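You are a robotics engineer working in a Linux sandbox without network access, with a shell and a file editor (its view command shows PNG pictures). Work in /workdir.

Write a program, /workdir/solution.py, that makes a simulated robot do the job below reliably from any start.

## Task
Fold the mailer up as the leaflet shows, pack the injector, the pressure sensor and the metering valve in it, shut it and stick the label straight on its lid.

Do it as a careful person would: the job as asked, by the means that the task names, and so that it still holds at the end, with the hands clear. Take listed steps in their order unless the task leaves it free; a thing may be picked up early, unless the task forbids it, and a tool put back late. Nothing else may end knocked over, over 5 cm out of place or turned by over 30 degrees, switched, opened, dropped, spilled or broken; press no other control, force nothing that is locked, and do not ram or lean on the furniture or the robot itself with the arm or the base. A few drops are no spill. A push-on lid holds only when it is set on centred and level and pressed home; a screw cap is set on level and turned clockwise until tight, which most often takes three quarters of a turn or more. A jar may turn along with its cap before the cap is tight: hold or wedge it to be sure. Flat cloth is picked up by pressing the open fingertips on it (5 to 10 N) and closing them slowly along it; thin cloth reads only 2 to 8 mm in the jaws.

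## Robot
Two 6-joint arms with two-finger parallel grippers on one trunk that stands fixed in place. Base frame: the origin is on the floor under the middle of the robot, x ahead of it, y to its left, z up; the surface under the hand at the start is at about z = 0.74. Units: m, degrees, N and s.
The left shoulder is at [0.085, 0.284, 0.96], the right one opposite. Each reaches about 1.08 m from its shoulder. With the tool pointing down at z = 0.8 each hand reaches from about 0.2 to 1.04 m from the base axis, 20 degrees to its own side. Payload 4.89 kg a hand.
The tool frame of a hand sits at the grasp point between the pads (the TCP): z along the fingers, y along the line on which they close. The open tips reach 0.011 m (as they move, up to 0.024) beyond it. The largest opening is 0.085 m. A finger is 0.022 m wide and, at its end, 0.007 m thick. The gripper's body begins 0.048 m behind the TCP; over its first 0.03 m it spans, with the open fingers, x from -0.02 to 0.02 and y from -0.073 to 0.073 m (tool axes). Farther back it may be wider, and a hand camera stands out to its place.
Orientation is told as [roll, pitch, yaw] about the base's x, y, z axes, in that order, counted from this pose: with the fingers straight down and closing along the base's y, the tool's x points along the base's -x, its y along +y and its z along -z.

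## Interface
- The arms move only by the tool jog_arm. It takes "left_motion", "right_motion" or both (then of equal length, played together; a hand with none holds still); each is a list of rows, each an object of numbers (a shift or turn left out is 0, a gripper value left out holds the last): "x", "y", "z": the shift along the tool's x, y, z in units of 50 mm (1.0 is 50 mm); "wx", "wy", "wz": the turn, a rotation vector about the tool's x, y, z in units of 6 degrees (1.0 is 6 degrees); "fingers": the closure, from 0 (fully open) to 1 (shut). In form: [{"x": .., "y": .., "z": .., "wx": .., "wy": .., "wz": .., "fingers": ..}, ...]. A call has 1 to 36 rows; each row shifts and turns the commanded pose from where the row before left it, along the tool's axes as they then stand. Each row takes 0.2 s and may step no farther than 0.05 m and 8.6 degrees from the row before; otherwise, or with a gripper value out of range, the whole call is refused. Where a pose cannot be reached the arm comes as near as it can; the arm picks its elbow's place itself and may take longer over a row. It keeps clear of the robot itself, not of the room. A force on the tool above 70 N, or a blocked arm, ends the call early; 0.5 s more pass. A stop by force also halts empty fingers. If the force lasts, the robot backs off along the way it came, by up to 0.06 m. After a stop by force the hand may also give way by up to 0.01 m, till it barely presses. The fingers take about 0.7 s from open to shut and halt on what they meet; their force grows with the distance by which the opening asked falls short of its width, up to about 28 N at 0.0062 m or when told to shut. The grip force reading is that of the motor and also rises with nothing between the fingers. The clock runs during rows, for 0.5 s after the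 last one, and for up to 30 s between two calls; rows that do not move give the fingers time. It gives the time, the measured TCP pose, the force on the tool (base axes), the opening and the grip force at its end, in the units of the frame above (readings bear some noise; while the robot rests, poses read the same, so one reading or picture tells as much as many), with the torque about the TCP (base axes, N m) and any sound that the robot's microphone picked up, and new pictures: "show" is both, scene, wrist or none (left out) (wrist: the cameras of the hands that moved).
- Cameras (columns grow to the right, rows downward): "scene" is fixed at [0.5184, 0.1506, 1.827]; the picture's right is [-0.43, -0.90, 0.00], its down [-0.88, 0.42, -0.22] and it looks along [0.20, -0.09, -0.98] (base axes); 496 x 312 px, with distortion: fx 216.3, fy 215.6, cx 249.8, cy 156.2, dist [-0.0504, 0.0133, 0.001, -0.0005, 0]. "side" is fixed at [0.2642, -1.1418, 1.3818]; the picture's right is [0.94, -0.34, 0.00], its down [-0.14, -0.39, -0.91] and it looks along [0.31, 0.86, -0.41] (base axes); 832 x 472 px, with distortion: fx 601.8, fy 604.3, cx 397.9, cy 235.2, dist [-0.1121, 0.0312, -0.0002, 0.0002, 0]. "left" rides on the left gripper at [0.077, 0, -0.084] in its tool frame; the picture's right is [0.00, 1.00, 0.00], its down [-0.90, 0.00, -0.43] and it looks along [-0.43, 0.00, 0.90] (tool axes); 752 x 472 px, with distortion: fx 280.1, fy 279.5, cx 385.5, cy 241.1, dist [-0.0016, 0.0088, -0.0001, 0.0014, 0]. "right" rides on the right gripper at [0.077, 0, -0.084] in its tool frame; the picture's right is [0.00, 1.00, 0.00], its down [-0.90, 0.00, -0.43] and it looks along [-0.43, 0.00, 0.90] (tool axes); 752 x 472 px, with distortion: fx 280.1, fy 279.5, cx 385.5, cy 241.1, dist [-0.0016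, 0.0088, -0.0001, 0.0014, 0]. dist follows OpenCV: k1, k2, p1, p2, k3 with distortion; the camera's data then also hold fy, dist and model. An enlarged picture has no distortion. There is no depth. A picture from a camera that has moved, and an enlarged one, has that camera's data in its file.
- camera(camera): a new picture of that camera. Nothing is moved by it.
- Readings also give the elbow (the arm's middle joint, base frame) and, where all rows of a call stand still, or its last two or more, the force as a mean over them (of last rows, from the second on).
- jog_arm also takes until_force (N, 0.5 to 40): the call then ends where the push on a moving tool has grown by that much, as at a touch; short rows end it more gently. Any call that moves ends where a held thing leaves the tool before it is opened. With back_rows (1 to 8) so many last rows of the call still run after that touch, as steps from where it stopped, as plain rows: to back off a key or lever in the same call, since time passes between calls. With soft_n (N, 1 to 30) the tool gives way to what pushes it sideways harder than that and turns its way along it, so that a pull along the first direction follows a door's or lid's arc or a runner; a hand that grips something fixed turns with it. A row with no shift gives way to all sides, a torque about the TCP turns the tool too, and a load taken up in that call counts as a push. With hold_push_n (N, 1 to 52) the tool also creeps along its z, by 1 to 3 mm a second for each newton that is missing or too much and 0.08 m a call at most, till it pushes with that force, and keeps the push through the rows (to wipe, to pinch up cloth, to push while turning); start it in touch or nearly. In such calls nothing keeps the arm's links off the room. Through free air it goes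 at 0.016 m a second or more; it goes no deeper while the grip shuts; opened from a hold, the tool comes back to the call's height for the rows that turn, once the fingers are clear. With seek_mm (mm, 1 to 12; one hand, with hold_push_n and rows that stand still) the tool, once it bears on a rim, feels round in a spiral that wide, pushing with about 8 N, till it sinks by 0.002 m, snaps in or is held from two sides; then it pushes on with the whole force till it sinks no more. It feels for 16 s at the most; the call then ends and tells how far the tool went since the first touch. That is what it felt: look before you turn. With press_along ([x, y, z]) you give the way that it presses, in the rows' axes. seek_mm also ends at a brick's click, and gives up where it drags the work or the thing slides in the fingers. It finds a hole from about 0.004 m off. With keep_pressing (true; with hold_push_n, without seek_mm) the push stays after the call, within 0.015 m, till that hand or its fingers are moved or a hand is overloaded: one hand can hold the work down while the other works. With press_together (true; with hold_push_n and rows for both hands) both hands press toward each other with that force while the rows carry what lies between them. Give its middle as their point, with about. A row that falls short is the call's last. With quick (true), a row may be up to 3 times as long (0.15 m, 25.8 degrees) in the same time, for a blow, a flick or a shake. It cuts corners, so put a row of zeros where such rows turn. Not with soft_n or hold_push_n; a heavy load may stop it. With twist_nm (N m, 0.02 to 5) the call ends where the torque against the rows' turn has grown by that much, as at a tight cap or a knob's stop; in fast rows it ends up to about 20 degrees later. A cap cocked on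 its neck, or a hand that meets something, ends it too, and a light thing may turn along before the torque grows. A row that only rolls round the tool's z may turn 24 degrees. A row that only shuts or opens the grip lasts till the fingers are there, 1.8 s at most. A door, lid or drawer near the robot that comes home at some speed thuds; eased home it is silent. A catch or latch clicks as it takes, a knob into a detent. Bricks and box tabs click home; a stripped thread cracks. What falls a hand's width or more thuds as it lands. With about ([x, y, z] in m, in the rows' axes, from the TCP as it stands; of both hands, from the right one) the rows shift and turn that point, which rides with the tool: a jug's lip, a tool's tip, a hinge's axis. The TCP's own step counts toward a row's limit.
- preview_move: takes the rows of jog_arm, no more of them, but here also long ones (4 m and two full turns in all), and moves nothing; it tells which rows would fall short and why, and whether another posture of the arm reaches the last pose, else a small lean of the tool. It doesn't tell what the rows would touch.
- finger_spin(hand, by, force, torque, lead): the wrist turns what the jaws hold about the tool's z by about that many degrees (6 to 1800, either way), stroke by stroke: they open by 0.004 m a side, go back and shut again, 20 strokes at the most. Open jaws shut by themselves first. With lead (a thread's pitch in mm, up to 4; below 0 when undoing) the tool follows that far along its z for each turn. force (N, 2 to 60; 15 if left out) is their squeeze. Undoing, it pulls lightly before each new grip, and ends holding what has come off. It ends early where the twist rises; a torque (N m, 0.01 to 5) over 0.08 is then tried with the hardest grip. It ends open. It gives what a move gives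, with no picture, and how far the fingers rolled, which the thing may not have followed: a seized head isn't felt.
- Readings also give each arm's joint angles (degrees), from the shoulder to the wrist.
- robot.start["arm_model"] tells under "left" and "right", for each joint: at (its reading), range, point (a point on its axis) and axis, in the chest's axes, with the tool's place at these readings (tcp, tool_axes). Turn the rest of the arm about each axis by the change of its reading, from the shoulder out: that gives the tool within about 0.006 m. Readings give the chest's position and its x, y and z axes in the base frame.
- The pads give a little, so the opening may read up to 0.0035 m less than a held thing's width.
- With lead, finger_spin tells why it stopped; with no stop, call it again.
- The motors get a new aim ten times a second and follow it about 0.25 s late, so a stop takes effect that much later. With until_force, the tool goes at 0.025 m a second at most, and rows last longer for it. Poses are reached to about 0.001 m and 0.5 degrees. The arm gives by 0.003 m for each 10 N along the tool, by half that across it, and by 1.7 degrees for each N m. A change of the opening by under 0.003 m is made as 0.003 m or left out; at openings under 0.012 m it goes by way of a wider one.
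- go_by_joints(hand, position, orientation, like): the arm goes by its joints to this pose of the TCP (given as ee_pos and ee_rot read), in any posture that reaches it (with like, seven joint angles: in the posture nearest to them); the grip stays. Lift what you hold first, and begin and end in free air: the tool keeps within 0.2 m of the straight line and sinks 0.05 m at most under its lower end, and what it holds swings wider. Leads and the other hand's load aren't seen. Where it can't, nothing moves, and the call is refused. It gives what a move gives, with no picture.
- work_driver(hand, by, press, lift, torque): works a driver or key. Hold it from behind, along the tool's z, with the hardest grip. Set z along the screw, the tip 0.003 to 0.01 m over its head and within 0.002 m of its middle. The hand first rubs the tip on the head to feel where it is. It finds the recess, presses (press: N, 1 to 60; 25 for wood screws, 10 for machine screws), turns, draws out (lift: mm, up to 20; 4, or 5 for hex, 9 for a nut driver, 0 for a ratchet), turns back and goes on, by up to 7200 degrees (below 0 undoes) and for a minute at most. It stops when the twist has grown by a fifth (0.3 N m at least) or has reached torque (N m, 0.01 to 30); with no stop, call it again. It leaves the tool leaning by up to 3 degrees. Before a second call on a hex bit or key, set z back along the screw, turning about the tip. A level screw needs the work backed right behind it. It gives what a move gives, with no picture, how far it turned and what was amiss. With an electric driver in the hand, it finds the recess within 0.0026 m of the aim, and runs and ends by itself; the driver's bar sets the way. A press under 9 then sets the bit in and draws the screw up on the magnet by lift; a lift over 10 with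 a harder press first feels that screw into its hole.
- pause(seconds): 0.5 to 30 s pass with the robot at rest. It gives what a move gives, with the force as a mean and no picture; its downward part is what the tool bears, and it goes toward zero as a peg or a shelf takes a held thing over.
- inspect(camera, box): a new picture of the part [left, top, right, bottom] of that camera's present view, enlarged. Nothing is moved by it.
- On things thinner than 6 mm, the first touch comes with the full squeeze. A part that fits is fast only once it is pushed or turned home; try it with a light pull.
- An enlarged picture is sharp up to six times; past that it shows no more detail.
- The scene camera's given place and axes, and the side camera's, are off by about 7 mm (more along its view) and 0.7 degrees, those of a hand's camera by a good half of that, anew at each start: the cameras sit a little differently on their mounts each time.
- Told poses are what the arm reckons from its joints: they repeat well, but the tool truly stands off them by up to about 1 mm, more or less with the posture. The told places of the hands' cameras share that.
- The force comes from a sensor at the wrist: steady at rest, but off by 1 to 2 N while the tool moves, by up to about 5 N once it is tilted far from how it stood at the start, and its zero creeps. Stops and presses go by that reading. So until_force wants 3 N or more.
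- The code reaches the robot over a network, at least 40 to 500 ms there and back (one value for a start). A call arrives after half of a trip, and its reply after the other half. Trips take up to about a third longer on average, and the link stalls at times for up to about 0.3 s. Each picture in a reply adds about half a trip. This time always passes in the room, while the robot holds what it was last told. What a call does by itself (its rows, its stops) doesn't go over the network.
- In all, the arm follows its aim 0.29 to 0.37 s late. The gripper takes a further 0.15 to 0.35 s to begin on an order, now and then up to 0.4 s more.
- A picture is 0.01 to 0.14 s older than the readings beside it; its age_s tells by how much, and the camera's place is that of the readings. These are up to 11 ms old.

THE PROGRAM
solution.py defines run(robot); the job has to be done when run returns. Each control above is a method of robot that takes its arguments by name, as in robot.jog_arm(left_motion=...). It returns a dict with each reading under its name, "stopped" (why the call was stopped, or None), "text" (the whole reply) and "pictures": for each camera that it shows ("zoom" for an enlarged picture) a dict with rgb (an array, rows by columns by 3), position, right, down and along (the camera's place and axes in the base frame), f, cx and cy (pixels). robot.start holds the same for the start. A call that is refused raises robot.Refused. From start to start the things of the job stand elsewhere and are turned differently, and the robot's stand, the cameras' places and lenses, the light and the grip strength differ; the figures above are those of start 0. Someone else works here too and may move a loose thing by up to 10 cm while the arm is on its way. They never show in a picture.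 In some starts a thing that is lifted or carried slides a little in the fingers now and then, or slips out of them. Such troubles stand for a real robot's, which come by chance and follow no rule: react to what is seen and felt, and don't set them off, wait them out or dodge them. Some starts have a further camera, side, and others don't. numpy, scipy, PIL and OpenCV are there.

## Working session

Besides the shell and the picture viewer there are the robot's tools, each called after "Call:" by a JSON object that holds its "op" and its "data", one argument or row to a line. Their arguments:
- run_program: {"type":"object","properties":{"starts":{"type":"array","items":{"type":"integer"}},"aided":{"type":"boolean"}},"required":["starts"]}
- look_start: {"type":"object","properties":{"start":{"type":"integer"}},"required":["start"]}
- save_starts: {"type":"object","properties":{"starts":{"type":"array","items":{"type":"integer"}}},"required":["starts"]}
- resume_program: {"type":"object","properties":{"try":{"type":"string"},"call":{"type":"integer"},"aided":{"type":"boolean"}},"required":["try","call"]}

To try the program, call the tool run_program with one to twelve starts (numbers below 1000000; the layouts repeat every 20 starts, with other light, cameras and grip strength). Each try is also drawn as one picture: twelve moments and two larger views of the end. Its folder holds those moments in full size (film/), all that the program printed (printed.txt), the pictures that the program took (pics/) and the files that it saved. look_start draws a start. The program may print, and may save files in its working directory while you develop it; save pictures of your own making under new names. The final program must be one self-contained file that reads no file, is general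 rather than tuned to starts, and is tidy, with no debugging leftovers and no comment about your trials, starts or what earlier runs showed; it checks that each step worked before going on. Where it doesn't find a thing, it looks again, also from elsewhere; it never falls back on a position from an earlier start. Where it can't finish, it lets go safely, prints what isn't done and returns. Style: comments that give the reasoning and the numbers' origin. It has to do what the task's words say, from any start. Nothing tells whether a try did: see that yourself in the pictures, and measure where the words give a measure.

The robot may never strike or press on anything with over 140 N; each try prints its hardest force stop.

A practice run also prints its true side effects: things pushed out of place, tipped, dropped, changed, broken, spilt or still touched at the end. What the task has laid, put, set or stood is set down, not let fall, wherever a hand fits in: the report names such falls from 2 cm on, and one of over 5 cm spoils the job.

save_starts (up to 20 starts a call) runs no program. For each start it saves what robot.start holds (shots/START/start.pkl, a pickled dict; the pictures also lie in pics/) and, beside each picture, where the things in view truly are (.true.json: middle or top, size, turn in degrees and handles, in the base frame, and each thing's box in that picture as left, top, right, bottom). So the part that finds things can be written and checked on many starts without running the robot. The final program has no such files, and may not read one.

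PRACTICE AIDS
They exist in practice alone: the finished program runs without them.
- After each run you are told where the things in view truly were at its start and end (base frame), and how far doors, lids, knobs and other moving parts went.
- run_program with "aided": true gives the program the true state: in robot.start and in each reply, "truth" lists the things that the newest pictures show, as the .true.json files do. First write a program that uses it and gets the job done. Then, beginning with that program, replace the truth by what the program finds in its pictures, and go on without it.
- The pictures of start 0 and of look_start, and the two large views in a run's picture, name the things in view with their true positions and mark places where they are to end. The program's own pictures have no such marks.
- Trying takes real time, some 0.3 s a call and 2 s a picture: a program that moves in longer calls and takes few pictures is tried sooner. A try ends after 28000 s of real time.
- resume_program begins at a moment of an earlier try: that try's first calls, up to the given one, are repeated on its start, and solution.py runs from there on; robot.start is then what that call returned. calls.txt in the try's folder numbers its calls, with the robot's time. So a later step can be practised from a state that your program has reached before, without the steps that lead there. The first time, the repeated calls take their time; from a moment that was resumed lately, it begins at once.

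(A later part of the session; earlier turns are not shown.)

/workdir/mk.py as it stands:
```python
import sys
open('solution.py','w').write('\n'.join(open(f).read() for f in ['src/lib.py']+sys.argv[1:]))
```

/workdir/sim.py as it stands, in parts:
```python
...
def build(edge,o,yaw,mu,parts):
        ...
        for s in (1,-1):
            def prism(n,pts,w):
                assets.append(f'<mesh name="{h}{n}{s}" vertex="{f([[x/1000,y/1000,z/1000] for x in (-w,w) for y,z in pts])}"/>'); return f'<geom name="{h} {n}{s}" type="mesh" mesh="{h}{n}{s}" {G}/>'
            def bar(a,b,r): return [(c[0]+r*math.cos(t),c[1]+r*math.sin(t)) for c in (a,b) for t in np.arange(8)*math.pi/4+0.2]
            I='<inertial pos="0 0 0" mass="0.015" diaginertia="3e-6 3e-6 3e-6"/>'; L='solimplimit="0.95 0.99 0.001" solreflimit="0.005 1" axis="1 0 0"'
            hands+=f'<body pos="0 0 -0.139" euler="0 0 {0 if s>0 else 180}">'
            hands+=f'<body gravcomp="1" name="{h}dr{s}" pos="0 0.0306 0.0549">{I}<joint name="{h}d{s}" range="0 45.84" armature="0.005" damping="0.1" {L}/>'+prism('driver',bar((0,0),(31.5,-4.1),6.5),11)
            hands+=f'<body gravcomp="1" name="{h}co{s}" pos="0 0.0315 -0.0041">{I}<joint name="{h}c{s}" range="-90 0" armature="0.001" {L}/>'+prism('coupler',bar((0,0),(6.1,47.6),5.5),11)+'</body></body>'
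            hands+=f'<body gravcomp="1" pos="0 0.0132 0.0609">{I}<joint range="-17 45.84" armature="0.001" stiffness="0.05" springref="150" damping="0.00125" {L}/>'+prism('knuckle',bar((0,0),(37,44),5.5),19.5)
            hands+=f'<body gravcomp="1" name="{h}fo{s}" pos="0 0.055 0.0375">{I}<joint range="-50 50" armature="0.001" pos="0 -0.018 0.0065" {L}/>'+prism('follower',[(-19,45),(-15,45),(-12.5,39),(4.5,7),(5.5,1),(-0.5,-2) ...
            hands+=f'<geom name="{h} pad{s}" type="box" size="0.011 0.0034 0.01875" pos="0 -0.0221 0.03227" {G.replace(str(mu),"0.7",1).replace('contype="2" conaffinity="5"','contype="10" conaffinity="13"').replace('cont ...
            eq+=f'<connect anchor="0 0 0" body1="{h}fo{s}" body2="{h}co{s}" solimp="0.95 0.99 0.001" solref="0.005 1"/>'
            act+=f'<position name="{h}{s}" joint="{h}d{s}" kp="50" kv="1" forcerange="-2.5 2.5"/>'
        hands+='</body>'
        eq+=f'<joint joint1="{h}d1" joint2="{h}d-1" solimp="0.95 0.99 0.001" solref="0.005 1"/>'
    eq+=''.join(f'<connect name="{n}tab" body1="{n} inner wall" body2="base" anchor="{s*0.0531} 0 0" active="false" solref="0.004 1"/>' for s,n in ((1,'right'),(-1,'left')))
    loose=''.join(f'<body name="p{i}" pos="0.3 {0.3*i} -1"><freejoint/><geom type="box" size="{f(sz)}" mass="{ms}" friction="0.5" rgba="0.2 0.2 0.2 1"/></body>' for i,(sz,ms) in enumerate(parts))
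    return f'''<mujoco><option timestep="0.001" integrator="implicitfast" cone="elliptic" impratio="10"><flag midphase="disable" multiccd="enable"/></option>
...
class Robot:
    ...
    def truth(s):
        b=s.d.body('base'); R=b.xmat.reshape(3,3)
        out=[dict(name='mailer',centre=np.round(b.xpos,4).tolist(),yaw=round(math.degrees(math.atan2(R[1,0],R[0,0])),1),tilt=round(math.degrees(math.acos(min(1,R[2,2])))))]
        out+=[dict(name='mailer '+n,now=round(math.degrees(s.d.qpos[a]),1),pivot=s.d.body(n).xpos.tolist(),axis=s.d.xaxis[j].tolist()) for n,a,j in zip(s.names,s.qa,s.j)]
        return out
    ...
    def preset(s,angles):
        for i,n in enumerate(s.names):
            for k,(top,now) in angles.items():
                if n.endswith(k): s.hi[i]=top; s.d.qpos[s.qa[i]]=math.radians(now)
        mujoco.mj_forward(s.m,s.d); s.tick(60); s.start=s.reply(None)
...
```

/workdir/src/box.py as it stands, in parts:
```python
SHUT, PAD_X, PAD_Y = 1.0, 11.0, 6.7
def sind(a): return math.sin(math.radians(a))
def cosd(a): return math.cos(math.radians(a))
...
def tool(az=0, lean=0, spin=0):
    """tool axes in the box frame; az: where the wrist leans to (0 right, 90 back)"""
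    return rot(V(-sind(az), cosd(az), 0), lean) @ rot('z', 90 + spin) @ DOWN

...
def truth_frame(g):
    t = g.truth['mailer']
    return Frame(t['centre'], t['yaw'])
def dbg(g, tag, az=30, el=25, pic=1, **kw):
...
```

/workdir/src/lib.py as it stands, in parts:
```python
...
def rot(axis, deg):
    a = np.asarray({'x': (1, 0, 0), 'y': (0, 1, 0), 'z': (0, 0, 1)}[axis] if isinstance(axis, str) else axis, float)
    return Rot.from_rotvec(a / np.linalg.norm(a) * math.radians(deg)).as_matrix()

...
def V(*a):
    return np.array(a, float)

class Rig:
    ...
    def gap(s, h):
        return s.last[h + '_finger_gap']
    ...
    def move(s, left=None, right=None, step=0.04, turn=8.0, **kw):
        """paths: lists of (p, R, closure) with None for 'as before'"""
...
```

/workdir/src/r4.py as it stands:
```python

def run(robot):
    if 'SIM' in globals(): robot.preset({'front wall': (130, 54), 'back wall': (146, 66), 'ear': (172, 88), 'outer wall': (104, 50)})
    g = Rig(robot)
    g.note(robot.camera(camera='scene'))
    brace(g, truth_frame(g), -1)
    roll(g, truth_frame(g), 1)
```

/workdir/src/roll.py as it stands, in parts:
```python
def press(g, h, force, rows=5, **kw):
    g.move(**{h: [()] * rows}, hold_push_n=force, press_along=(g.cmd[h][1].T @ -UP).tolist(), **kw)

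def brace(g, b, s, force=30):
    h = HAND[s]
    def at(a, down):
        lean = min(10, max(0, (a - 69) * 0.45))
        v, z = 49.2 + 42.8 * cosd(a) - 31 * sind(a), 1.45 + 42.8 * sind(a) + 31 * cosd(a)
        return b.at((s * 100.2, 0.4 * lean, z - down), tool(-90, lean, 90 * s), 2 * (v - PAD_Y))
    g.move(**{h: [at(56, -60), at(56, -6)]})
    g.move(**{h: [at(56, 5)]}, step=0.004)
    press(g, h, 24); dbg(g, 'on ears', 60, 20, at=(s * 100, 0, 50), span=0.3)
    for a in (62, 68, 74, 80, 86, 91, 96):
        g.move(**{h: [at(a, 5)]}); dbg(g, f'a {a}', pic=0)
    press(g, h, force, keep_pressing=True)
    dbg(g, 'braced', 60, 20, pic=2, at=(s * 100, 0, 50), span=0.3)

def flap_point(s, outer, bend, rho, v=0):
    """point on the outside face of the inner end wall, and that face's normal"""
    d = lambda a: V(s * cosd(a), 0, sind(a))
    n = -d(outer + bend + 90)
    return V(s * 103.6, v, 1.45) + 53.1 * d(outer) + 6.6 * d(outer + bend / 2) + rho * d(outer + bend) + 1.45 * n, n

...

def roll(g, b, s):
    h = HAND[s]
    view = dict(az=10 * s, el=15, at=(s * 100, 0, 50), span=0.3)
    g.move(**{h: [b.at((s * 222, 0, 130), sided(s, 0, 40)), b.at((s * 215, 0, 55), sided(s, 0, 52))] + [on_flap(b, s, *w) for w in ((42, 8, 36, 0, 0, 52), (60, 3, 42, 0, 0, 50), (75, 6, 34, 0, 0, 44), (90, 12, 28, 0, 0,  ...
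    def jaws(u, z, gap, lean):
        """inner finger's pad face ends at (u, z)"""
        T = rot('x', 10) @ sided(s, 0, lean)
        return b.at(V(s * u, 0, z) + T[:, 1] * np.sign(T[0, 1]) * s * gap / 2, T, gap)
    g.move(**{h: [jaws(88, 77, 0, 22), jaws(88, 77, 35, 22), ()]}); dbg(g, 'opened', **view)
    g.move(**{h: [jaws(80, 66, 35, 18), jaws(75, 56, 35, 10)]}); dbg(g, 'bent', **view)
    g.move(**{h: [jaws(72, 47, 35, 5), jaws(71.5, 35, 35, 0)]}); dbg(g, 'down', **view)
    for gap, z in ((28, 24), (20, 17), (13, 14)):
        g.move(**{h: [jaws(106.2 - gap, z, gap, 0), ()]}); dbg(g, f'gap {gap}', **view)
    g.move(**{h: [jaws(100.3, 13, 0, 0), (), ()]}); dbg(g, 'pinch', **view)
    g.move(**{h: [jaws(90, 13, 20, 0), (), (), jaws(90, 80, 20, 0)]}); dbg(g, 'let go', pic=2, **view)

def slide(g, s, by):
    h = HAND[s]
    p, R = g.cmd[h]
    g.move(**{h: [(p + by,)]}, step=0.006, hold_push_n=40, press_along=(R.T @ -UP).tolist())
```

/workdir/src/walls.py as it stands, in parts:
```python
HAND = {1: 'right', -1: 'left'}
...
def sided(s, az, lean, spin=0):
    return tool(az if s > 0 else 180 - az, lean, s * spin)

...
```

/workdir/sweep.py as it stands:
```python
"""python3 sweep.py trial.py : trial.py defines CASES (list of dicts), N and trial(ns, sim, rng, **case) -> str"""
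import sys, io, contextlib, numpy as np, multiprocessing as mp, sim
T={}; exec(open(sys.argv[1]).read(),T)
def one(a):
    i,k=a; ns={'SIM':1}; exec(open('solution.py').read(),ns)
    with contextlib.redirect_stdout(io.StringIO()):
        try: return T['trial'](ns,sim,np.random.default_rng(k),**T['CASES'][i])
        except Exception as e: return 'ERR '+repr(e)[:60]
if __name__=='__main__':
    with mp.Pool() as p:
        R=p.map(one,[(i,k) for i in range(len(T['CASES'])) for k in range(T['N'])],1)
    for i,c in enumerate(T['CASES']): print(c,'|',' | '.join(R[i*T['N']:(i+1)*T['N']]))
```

View /workdir/v/sim.png

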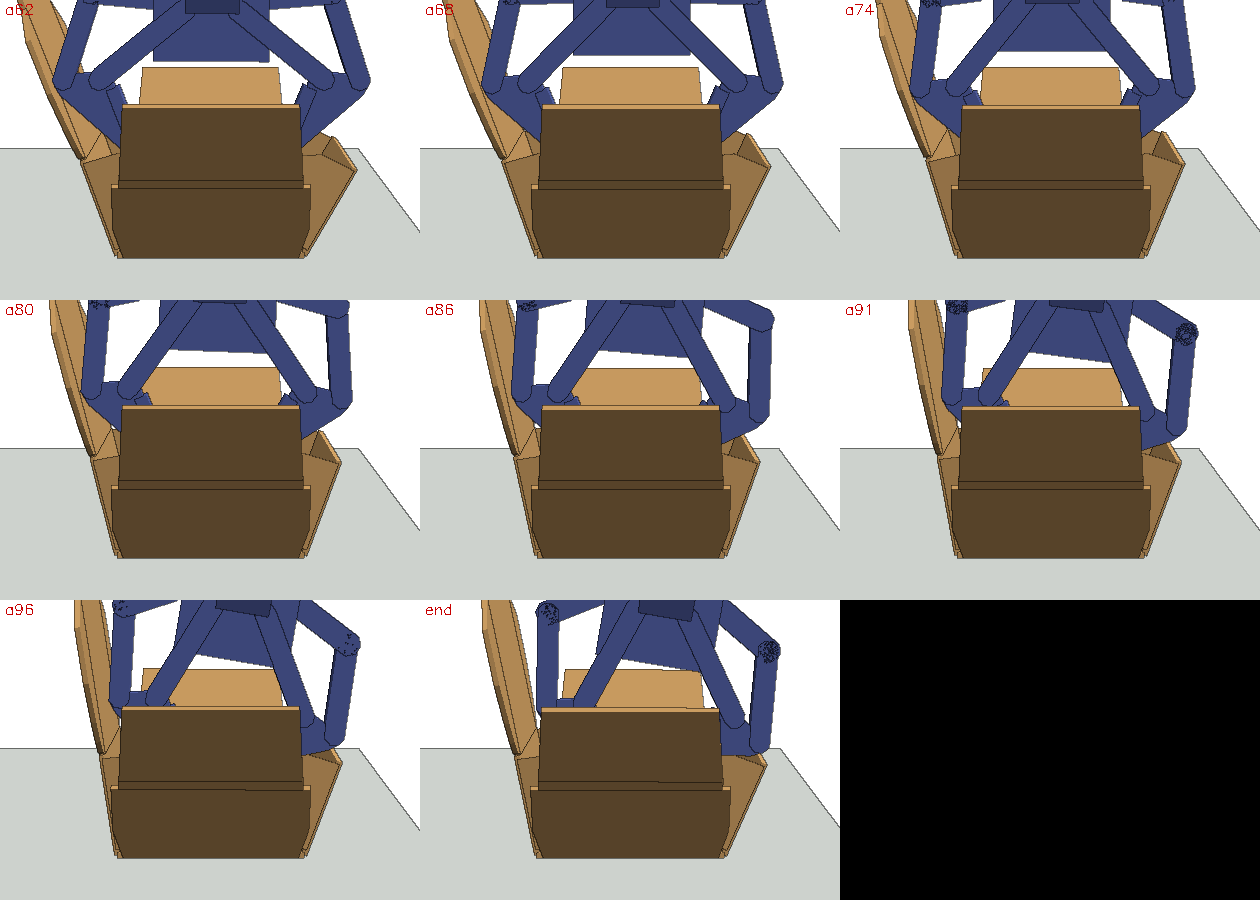

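```bash
cd /workdir; sed -i 's/stiffness="0.05" springref="150"/stiffness="{SPRING}" springref="150"/; s/^T=2.9/T=2.9; SPRING=0.12/' sim.py; cat > /tmp/t1.py <<'E'
import numpy as np
N=1
CASES=[dict(k=k,pre=pre,mu=mu) for k in (0.08,0.12,0.16) for pre in (12,16) for mu in (0.5,0.9)]
def trial(ns,sim,rng,k,pre,mu):
    globals().update(ns); sim.SPRING=k; sim.PADMU=mu
    r=sim.Robot(edge=0.55,o=(0.67,-0.03),quiet=True,mu=mu)
    r.preset({'front wall':(140,58),'back wall':(140,59),'ear':(172,89),'outer wall':(104,50)})
    g=Rig(r); b=truth_frame(g); out=[]
    def at(a,down):
        lean=min(10,max(0,(a-69)*0.45))
        v,z=49.2+42.8*cosd(a)-31*sind(a),1.45+42.8*sind(a)+31*cosd(a)
        return b.at((-100.2,0.4*lean,z-down),tool(-90,lean,-90),2*(v-PAD_Y))
    g.move(left=[at(56,-60),at(56,-6)]); g.move(left=[at(56,pre)],step=0.004)
    for a in (56,62,68,74,80,86,91,96):
        g.move(left=[at(a,pre)]); A={t['name'][7:]:t.get('now') for t in r.truth()}
        out.append(f"({r.F['left'][2]:.0f},{g.gap('left')*1000:.0f},{A['front wall']:.0f},{A['back wall']:.0f})")
    return ' '.join(out)
E
sed -i 's/G.replace(str(mu),"0.7",1)/G.replace(str(mu),str(PADMU),1)/; s/SPRING=0.12/SPRING=0.12; PADMU=0.9/' sim.py; time python3 sweep.py /tmp/t1.py; echo "real (12,87,75,73) (12,76,80,76) (13,63,85,80) (9,53,89,84) (8,43,93,87) (9,33,93,89) (14,26,93,89) (22,18,93,90)"
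```

```text
{'k': 0.08, 'pre': 12, 'mu': 0.5} | (7,83,65,64) (7,73,70,70) (7,63,76,75) (7,53,80,78) (7,44,82,81) (8,34,85,84) (10,27,87,85) (11,19,91,87)
{'k': 0.08, 'pre': 12, 'mu': 0.9} | (7,83,65,64) (7,73,70,70) (7,63,76,75) (7,53,82,79) (8,43,86,83) (9,33,88,87) (10,25,91,88) (12,18,92,89)
{'k': 0.08, 'pre': 16, 'mu': 0.5} | (6,83,67,66) (6,74,72,70) (6,65,76,73) (6,56,80,76) (6,47,82,79) (9,38,83,82) (8,36,83,84) (10,32,84,86)
{'k': 0.08, 'pre': 16, 'mu': 0.9} | (6,83,67,66) (6,74,72,71) (6,65,77,74) (6,56,82,77) (7,46,86,80) (8,39,89,84) (8,35,90,87) (10,32,90,89)
{'k': 0.12, 'pre': 12, 'mu': 0.5} | (10,82,64,64) (10,72,70,70) (11,62,76,76) (11,52,82,79) (12,41,88,84) (14,31,91,87) (16,22,92,89) (16,14,92,91)
{'k': 0.12, 'pre': 12, 'mu': 0.9} | (10,82,64,64) (10,72,70,70) (11,62,76,76) (11,52,82,80) (12,41,88,85) (15,30,92,88) (17,21,92,91) (18,14,92,92)
{'k': 0.12, 'pre': 16, 'mu': 0.5} | (9,83,66,66) (9,73,71,70) (9,64,77,74) (9,55,82,77) (11,45,87,81) (16,35,90,84) (20,25,92,87) (19,18,92,89)
{'k': 0.12, 'pre': 16, 'mu': 0.9} | (9,83,66,66) (9,73,72,71) (10,64,77,75) (10,54,82,78) (12,45,88,82) (15,36,92,86) (15,31,91,90) (16,27,92,91)
{'k': 0.16, 'pre': 12, 'mu': 0.5} | (15,82,63,63) (15,72,69,69) (15,61,75,75) (16,50,82,80) (18,39,88,85) (21,28,92,88) (22,19,92,92) (24,12,92,92)
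{'k': 0.16, 'pre': 12, 'mu': 0.9} | (15,82,63,63) (15,72,69,69) (15,61,75,75) (16,50,82,80) (18,39,89,85) (22,28,92,89) (22,20,92,91) (24,12,92,92)
{'k': 0.16, 'pre': 16, 'mu': 0.5} | (12,82,66,65) (12,73,71,71) (13,63,77,75) (13,54,82,78) (15,44,89,82) (20,32,92,87) (22,24,92,89) (24,16,92,91)
{'k': 0.16, 'pre': 16, 'mu': 0.9} | (12,82,66,65) (12,73,71,71) (14,63,77,76) (15,53,82,80) (17,43,88,84) (21,32,92,89) (23,23,92,91) (24,15,92,92)
real (12,87,75,73) (12,76,80,76) (13,63,85,80) (9,53,89,84) (8,43,93,87) (9,33,93,89) (14,26,93,89) (22,18,93,90)
real	0m7.579s
user	0m14.461s
sys	0m0.092s
```

```bash
cd /workdir; python3 - <<'E'
s=open('src/roll.py').read()
s=s.replace("""    g.move(**{h: [at(56, 5)]}, step=0.004)
    press(g, h, 24); dbg(g, 'on ears', 60, 20, at=(s * 100, 0, 50), span=0.3)
    for a in (62, 68, 74, 80, 86, 91, 96):
        g.move(**{h: [at(a, 5)]}); dbg(g, f'a {a}', pic=0)
    press(g, h, force, keep_pressing=True)
""","""    g.move(**{h: [at(56, 13)]}, step=0.004); dbg(g, 'on ears', pic=0)
    g.move(**{h: [at(a, 13) for a in (62, 68, 74, 80, 86, 91, 96)]})
""").replace("dbg(g, 'braced', 60, 20, pic=2,","dbg(g, 'braced', 60, 20, pic=1,")
i,j=s.index("def roll("),s.index("def slide")
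s=s[:i]+'''def roll(g, b, s):
    h = HAND[s]
    view = dict(az=10 * s, el=15, at=(s * 100, 0, 50), span=0.3)
    T = lambda lean: rot('x', 14) @ sided(s, 0, lean, 90)
    def at(outer, bend, rho, lean, off=0):
        p, n = flap_point(s, outer, bend, rho, -2)
        return b.at(p + off * n, T(lean), on=n)
    g.move(**{h: [b.at((s * 222, -20, 140), T(35)), b.at((s * 212, -2, 58), T(48))] +
              [at(*w) for w in ((45, 6, 32, 48), (60, 3, 32, 46), (75, 6, 32, 42), (90, 12, 32, 36), (92, 45, 34, 28))]}); dbg(g, 'up', **view)
    g.move(**{h: [at(91, 70, 35, 18), at(91, 90, 36, 8)]}); dbg(g, 'bent', **view)
    g.move(**{h: [at(91, 110, 38, 2), at(90, 135, 38, 0)]}); dbg(g, 'down', **view)
    home = lambda u, z: b.at((s * (u - PAD_X), -2, z), T(0))
    g.move(**{h: [home(84, 29), home(92, 28)]}); dbg(g, 'near', **view)
    g.move(**{h: [home(96.5, 28)]}, step=0.003); dbg(g, 'home', pic=2, **view)
    for z in (22, 16, 10, 4):
        g.move(**{h: [home(96.5, z)]}, step=0.003); dbg(g, f'z {z}', **view)
    p, R = g.cmd[HAND[-s]]
    for dz in (6, 12, 20, 40):
        g.move(**{HAND[-s]: [(p + V(0, 0, dz / 1000),)]}, step=0.004); dbg(g, f'release {dz}', pic=0)
    dbg(g, 'pressed', pic=2, **view)
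    g.move(**{h: [home(96, 24), home(85, 28), home(85, 80)]}); dbg(g, 'let go', pic=2, **view)

'''+s[j:]
open('src/roll.py','w').write(s)
E
python3 mk.py src/box.py src/walls.py src/roll.py src/r4.py; python3 sim.py - "edge=0.603,o=(0.67,-0.03),yaw=-90"
```

```text
[on ears] t=5 fw=60 bw=71 rfe=88 rbe=88 row=49 lfe=87 lbe=87 low=49 (0.670 -0.030 -90.0 t0) L F[0, 0, 10] e4 g83 R F[0, 0, 0] e0 g85
       Lpad>lfe 8.0, Lpad>lbe 8.7
[braced] t=7 fw=92 bw=92 lid=-6 rfe=88 rbe=88 row=49 lfe=88 lbe=88 low=48 (0.670 -0.030 -89.8 t0) L F[2, -1, 17] e6 g15 R F[0, 0, 0] e0 g85
       Lpad>lfe 14.1, Lpad>lbe 10.1, Lfollower>llw 2.7, Lcoupler>lid 1.2, Lcoupler>llw 0.8, Ldriver>lid 1.6, Lfollower>lfe 7.8, Ldriver>llw 2.0
[up] t=12 fw=92 bw=89 lid=-2 rfe=90 rbe=90 row=91 rwt=35 riw=14 lfe=90 lbe=90 low=48 (0.670 -0.030 -89.5 t3) L F[2, 1, 15] e5 g16 R F[0, -2, 1] e1 g0
       Lfollower>lfe 7.7, Lpad>lfe 4.2, Lpad>lbe 7.6, Ldriver>lid 0.7, Ldriver>llw 0.6, Rpad>rp 23.2, Rpad>riw 2.4
[bent] t=13 fw=92 bw=88 rfe=90 rbe=90 row=90 rwt=67 riw=16 lfe=88 lbe=88 low=48 (0.669 -0.030 -89.5 t0) L F[2, 0, 15] e5 g16 R F[-1, 0, 3] e1 g0
       Lfollower>lfe 8.5, Lpad>lfe 3.7, Ldriver>llw 0.5, Lpad>lbe 7.1, Rpad>riw 3.3, Rpad>rp 23.3
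[down] t=14 fw=92 bw=88 rfe=90 rbe=90 row=89 rwt=81 riw=51 lfe=88 lbe=88 low=48 (0.668 -0.030 -89.5 t0) L F[2, 0, 16] e6 g16 R F[0, 0, 3] e1 g0
       Lfollower>lfe 10.4, Lpad>lfe 2.6, Lpad>lbe 7.1, Rpad>riw 5.4, Rpad>rp 23.7
[near] t=15 fw=92 bw=87 rfe=89 rbe=89 row=89 rwt=83 riw=87 lfe=87 lbe=87 low=48 (0.668 -0.030 -89.3 t0) L F[2, 0, 16] e6 g16 R F[0, 3, 1] e1 g0
       Lfollower>lfe 12.4, Lpad>lfe 1.0, Lpad>lbe 7.0, Rpad>riw 4.1, Rpad>rp 23.2, Ldriver>llw 0.3
[home] t=16 fw=92 bw=87 rfe=89 rbe=89 row=89 rwt=83 riw=95 lfe=87 lbe=87 low=47 (0.668 -0.031 -89.2 t0) L F[2, -1, 16] e6 g16 R F[0, 4, -1] e1 g0
       Lfollower>lfe 12.3, Ldriver>llw 0.3, Lpad>lbe 6.9, Rpad>riw 3.8, Rpad>rp 23.1, Lcoupler>llw 0.5
[z 22] t=17 fw=92 bw=87 rfe=89 rbe=89 row=89 rwt=82 riw=96 lfe=87 lbe=86 low=47 (0.667 -0.031 -89.1 t0) L F[2, -1, 16] e6 g16 R F[0, 3, 0] e1 g0
       Lfollower>lfe 11.4, Lcoupler>llw 0.7, Lpad>lbe 7.0, Rpad>riw 1.8, Rpad>rp 23.2
[z 16] t=18 fw=91 bw=86 rfe=89 rbe=89 row=89 rwt=91 riw=87 lfe=87 lbe=86 low=47 (0.667 -0.031 -89.1 t0) L F[1, 0, 16] e6 g17 R F[-1, 3, 10] e3 g0
       Lfollower>lfe 13.5, Lcoupler>llw 0.9, Lpad>lbe 7.2, Rpad>riw 1.9, Rpad>rp 23.7, Rknuckle>rwt 9.4
   >> ['sound: a click']
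[z 10] t=18 fw=91 bw=85 lid=-3 rfe=89 rbe=89 row=89 rwt=92 riw=88 lfe=87 lbe=85 low=47 (0.665 -0.031 -89.1 t0) L F[0, -1, 16] e6 g18 R F[-3, 1, 24] e9 g0
       Lfollower>lfe 11.3, Lcoupler>llw 1.0, Lpad>lbe 7.6, Rknuckle>rwt 25.4, Rpad>riw 1.2, Rpad>rp 24.4, Lcoupler>lid 1.3
[z 4] t=19 fw=91 bw=85 lid=-5 rfe=89 rbe=89 row=89 rwt=92 riw=88 lfe=87 lbe=84 low=47 (0.664 -0.031 -89.3 t0) L F[-1, 0, 14] e5 g18 R F[-5, 0, 40] e14 g0
       Lfollower>lfe 8.4, Lcoupler>lid 2.6, Lcoupler>llw 1.9, Lpad>lbe 10.1, Rknuckle>rwt 43.7, Rpad>rp 25.1
[release 6] t=20 fw=85 bw=86 rfe=89 rbe=89 row=89 rwt=92 riw=87 lfe=86 lbe=83 low=46 (0.664 -0.031 -89.9 t0) L F[-3, 0, 6] e2 g16 R F[-6, 1, 40] e14 g0
       Lfollower>lfe 5.0, Lcoupler>lid 2.3, Lcoupler>llw 1.6, Lpad>lbe 11.9, Rknuckle>rwt 42.9, Rpad>rp 24.9
[release 12] t=21 fw=85 bw=86 rfe=89 rbe=89 row=89 rwt=92 riw=87 lfe=86 lbe=82 low=44 (0.665 -0.032 -91.3 t0) L F[-2, 0, 5] e2 g12 R F[-5, 1, 40] e14 g0
       Lpad>lbe 13.1, Rknuckle>rwt 43.9, Rpad>rp 24.8
[release 20] t=22 fw=85 bw=86 rfe=89 rbe=89 row=89 rwt=92 riw=87 lfe=86 lbe=81 low=44 (0.663 -0.032 -91.1 t0) L F[0, 0, 0] e0 g12 R F[-8, 2, 40] e14 g0
       Lpad>lbe 1.3, Rknuckle>rwt 42.3, Rpad>rp 24.2
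[release 40] t=24 fw=84 bw=85 rfe=89 rbe=89 row=89 rwt=92 riw=87 lfe=86 lbe=81 low=44 (0.660 -0.031 -90.7 t0) L F[0, 0, 0] e0 g12 R F[-7, 1, 40] e14 g0
       Rknuckle>rwt 40.8, Rpad>rp 24.1
[pressed] t=24 fw=84 bw=85 rfe=89 rbe=89 row=89 rwt=92 riw=87 lfe=86 lbe=81 low=44 (0.660 -0.031 -90.7 t0) L F[0, 0, 0] e0 g12 R F[-7, 1, 40] e14 g0
[let go] t=25 fw=84 bw=85 rfe=89 rbe=89 row=89 rwt=90 riw=89 lfe=86 lbe=82 low=44 (0.661 -0.032 -90.5 t0) L F[0, 0, 0] e0 g12 R F[0, 0, 0] e0 g0
       Rknuckle>rwt 26.8, Rpad>rp 23.3
sim 25 s in 5 s
```

View /workdir/v/sim.png

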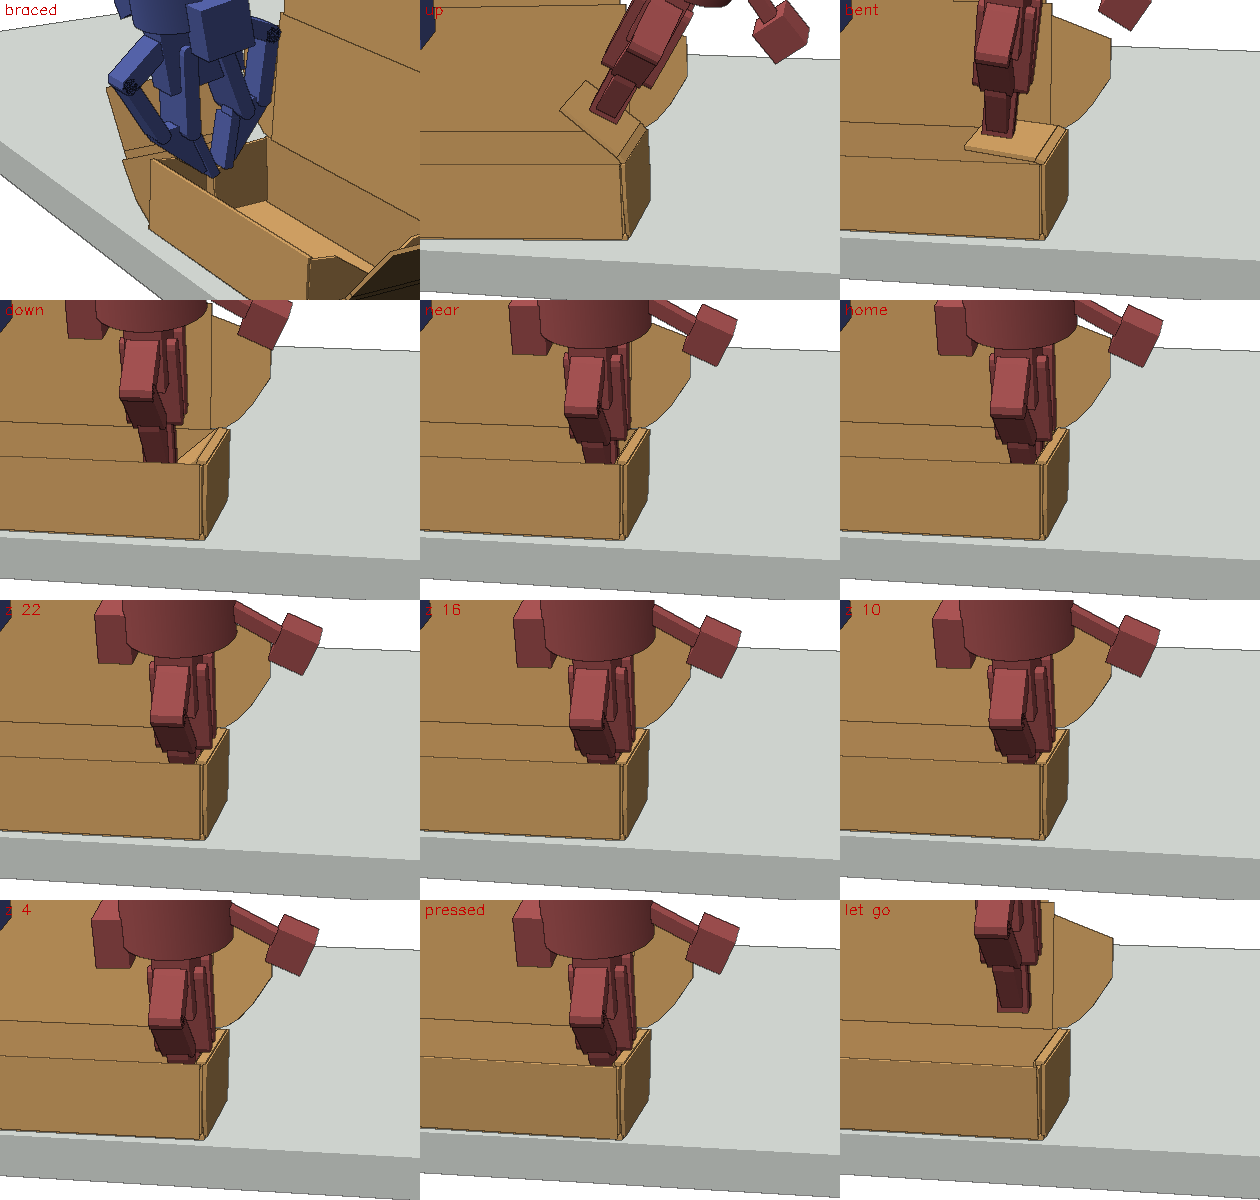

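```bash
cd /workdir; python3 - <<'E'
s=open('src/roll.py').read()
s=s.replace("g.move(**{h: [home(96.5, z)]}, step=0.003)","g.move(**{h: [home(96.5, z, 0.12 * max(0, 20 - z))]}, step=0.003)").replace("home = lambda u, z: b.at((s * (u - PAD_X), -2, z), T(0))","home = lambda u, z, dv=0: b.at((s * (u - PAD_X), dv - 2, z), T(0))")
open('src/roll.py','w').write(s)
E
python3 mk.py src/box.py src/walls.py src/roll.py src/r4.py
```

```text
(no output)
```

Call:
{"op": "resume_program", "data": {
  "try": "020_start14",
  "call": 58,
  "aided": true
}}

```text
start 14: the program ran to its end; ended at 174 s after 22 calls; force stops 0; side effects: none; picture: runs/025_start14/film.png
truly, at the start (base frame, m): mailer middle [0.715, -0.007, 0.741], turned -85.0 degrees; injector middle [0.649, 0.325, 0.75], turned -84.0 degrees; mailer inside top [0.719, -0.007, 0.743], turned -85.0 degrees; pressure sensor middle [0.802, 0.307, 0.752], turned -74.0 degrees; metering valve middle [0.89, 0.216, 0.751], turned -115.0 degrees; label middle [0.722, -0.403, 0.816], turned -114.0 degrees; mailer right front ear middle [0.651, -0.134, 0.741], turned to -0.0 degrees (shut 90.0, open 0.0); mailer right inner wall middle [0.73, -0.195, 0.741], turned to 0.0 degrees (shut 90.0, open 0.0); mailer right wall top middle [0.728, -0.167, 0.741], turned to 0.0 degrees (shut 90.0, open 0.0); mailer right outer wall middle [0.725, -0.137, 0.741], turned to -0.0 degrees (shut 90.0, open 0.0); mailer front wall middle [0.64, -0.013, 0.741], turned to 0.0 degrees (shut 90.0, open 0.0); mailer right back ear middle [0.798, -0.122, 0.741], turned to 0.0 degrees (shut 90.0, open 0.0); label feeder middle [0.77, -0.424, 0.777], turned -114.0 degrees; mailer left inner wall middle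 [0.7, 0.181, 0.741], turned to 0.0 degrees (shut 90.0, open 0.0); mailer left wall top middle [0.702, 0.152, 0.741], turned to -0.0 degrees (shut 90.0, open 0.0); mailer left outer wall middle [0.704, 0.122, 0.741], turned to -0.0 degrees (shut 90.0, open 0.0)
truly, at the end (base frame, m): mailer middle [0.666, -0.074, 0.741], turned -90.0 degrees; injector middle [0.649, 0.325, 0.75], turned -84.0 degrees; mailer inside top [0.67, -0.074, 0.743], turned -90.0 degrees; pressure sensor middle [0.802, 0.307, 0.752], turned -74.0 degrees; metering valve middle [0.89, 0.216, 0.751], turned -115.0 degrees; label middle [0.722, -0.403, 0.816], turned -114.0 degrees; mailer left inner wall middle [0.665, 0.097, 0.793], turned to 1.2 degrees (shut 90.0, open 0.0); mailer left wall top middle [0.665, 0.074, 0.775], turned to 1.1 degrees (shut 90.0, open 0.0); mailer left outer wall middle [0.665, 0.05, 0.757], turned to 36.4 degrees (shut 90.0, open 0.0); mailer left back ear middle [0.705, 0.032, 0.772], turned to 73.8 degrees (shut 90.0, open 0.0); mailer left front ear middle [0.626, 0.031, 0.772], turned to 74.1 degrees (shut 90.0, open 0.0); mailer left lid wing middle [0.754, 0.037, 0.834], turned to -1.4 degrees (shut 90.0, open 0.0); mailer right inner wall middle [0.667, -0.185, 0.804], turned to 43.2 degrees (shut 90.0, open 0.0); mailer front wall middle [0.608, -0.075, 0.766], turned to 68.8 degrees (shut 90.0, open 0.0); mailer lid middle [0.755, -0.074, 0.834], turned to -1.3 degrees (shut 90.0, open 0.0); mailer back wall middle [0.725, -0.074, 0.766], turned to 67.4 degrees (shut 90.0, open 0.0)
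truly, parts that move: mailer right front ear turns from 90 (shut) to 0 (open) degrees: -0 at the start, -0 to 90.2 on the way, 86.4 at the end; mailer right inner wall turns from 90 (shut) to 0 (open) degrees: 0 at the start, 0 to 77.8 on the way, 43.2 at the end; mailer right wall top turns from 90 (shut) to 0 (open) degrees: 0 at the start, 0 to 99.4 on the way, 86.6 at the end; mailer right outer wall turns from 90 (shut) to 0 (open) degrees: -0 at the start, -0 to 90.5 on the way, 53.7 at the end; mailer front wall turns from 90 (shut) to 0 (open) degrees: 0 at the start, 0 to 91.1 on the way, 68.8 at the end; mailer right back ear turns from 90 (shut) to 0 (open) degrees: 0 at the start, 0 to 92 on the way, 87 at the end; mailer left inner wall turns from 90 (shut) to 0 (open) degrees: 0 at the start, 0 to 1.3 on the way, 1.2 at the end; mailer left wall top turns from 90 (shut) to 0 (open) degrees: -0 at the start, -0 to 1.2 on the way, 1.1 at the end
[on ears] t=146 low=48 lbe=87 lfe=90 bw=73 fw=71 (0.670 -0.030 -91.0 t0) L F[0, 0, 8] e4 g86 R F[0, 0, 0] e0 g0
[braced] t=148 lfe=89 lbe=87 low=48 bw=91 fw=91 lid=-4 (0.670 -0.030 -91.0 t0) L F[-2, 0, 10] e6 g21 R F[0, 0, -1] e0 g0
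[up] t=154 riw=14 lbe=88 lfe=90 low=48 rwt=33 row=90 (0.670 -0.030 -91.0 t1) L F[0, -1, 9] e6 g17 R F[0, -2, 1] e1 g0
[bent] t=155 riw=12 lbe=88 lfe=90 low=48 rwt=70 row=90 rfe=90 (0.670 -0.030 -91.0 t0) L F[0, -2, 9] e6 g17 R F[0, -1, 2] e1 g0
[down] t=156 riw=28 rwt=99 lbe=88 lfe=90 low=48 row=90 rfe=90 rbe=92 (0.670 -0.030 -91.0 t0) L F[0, -1, 9] e6 g17 R F[0, 1, 4] e1 g0
[near] t=158 rwt=93 riw=68 row=89 rfe=89 lfe=89 lbe=86 low=45 rbe=89 (0.670 -0.032 -91.0 t0) L F[-1, -2, 9] e7 g17 R F[-1, 8, 3] e3 g0
[home] t=159 rwt=93 riw=68 row=89 rfe=89 lfe=85 lbe=85 low=34 rbe=89 (0.670 -0.036 -91.0 t0) L F[-1, -6, 9] e7 g17 R F[0, 12, 3] e3 g0
[z 22] t=161 riw=68 rwt=93 row=89 rfe=89 lfe=85 lbe=85 low=31 rbe=89 (0.670 -0.036 -91.0 t0) L F[0, -5, 9] e7 g17 R F[-2, 10, 10] e6 g0
[z 16] t=162 riw=68 rwt=93 row=89 rfe=89 lfe=85 lbe=84 rbe=89 low=30 (0.670 -0.036 -91.0 t0) L F[-1, -5, 8] e7 g17 R F[-2, 14, 15] e9 g0
[z 10] t=164 riw=68 rwt=93 row=89 rfe=89 lfe=84 lbe=84 rbe=89 low=28 (0.670 -0.036 -91.0 t0) L F[0, -6, 8] e7 g17 R F[-1, 16, 17] e10 g0
[z 4] t=165 riw=74 row=89 rwt=90 rfe=89 lfe=81 lbe=80 rbe=89 low=20 (0.669 -0.043 -91.0 t0) L F[-1, -4, 9] e7 g17 R F[0, 5, 14] e6 g0
[release 6] t=166 riw=76 row=89 rfe=89 rwt=88 rbe=89 lfe=78 lbe=78 low=32 (0.669 -0.044 -91.0 t0) L F[-1, -1, 4] e4 g16 R F[0, 3, 9] e4 g0
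   >> ['stopped in row 2 (left hand): the held thing left the tool; the commanded pose is now the measured one']
[release 12] t=168 riw=78 row=89 rfe=89 rwt=87 rbe=89 low=36 lfe=75 lbe=74 (0.668 -0.046 -91.0 t0) L F[1, 0, 0] e0 g14 R F[-1, 0, 1] e1 g0
[release 20] t=170 low=36 lbe=74 fw=69 rfe=86 lfe=74 rbe=87 bw=67 row=54 (0.666 -0.074 -90.0 t0) L F[-1, -1, -1] e1 g14 R F[-1, 0, 0] e1 g0
[release 40] t=172 fw=69 rfe=86 rbe=87 bw=67 low=36 lbe=74 row=54 riw=43 (0.666 -0.074 -90.0 t0) L F[0, -1, -1] e1 g14 R F[0, 0, 0] e1 g0
[pressed] t=172 fw=69 rfe=86 rbe=87 bw=67 low=36 lbe=74 row=54 riw=43 (0.666 -0.074 -90.0 t0) L F[0, -1, -1] e1 g14 R F[0, 0, 0] e1 g0
[let go] t=173 low=36 lbe=74 lfe=74 riw=43 fw=69 bw=67 (0.666 -0.074 -90.0 t0) L F[-1, -1, -1] e1 g14 R F[0, 1, 0] e1 g0
```

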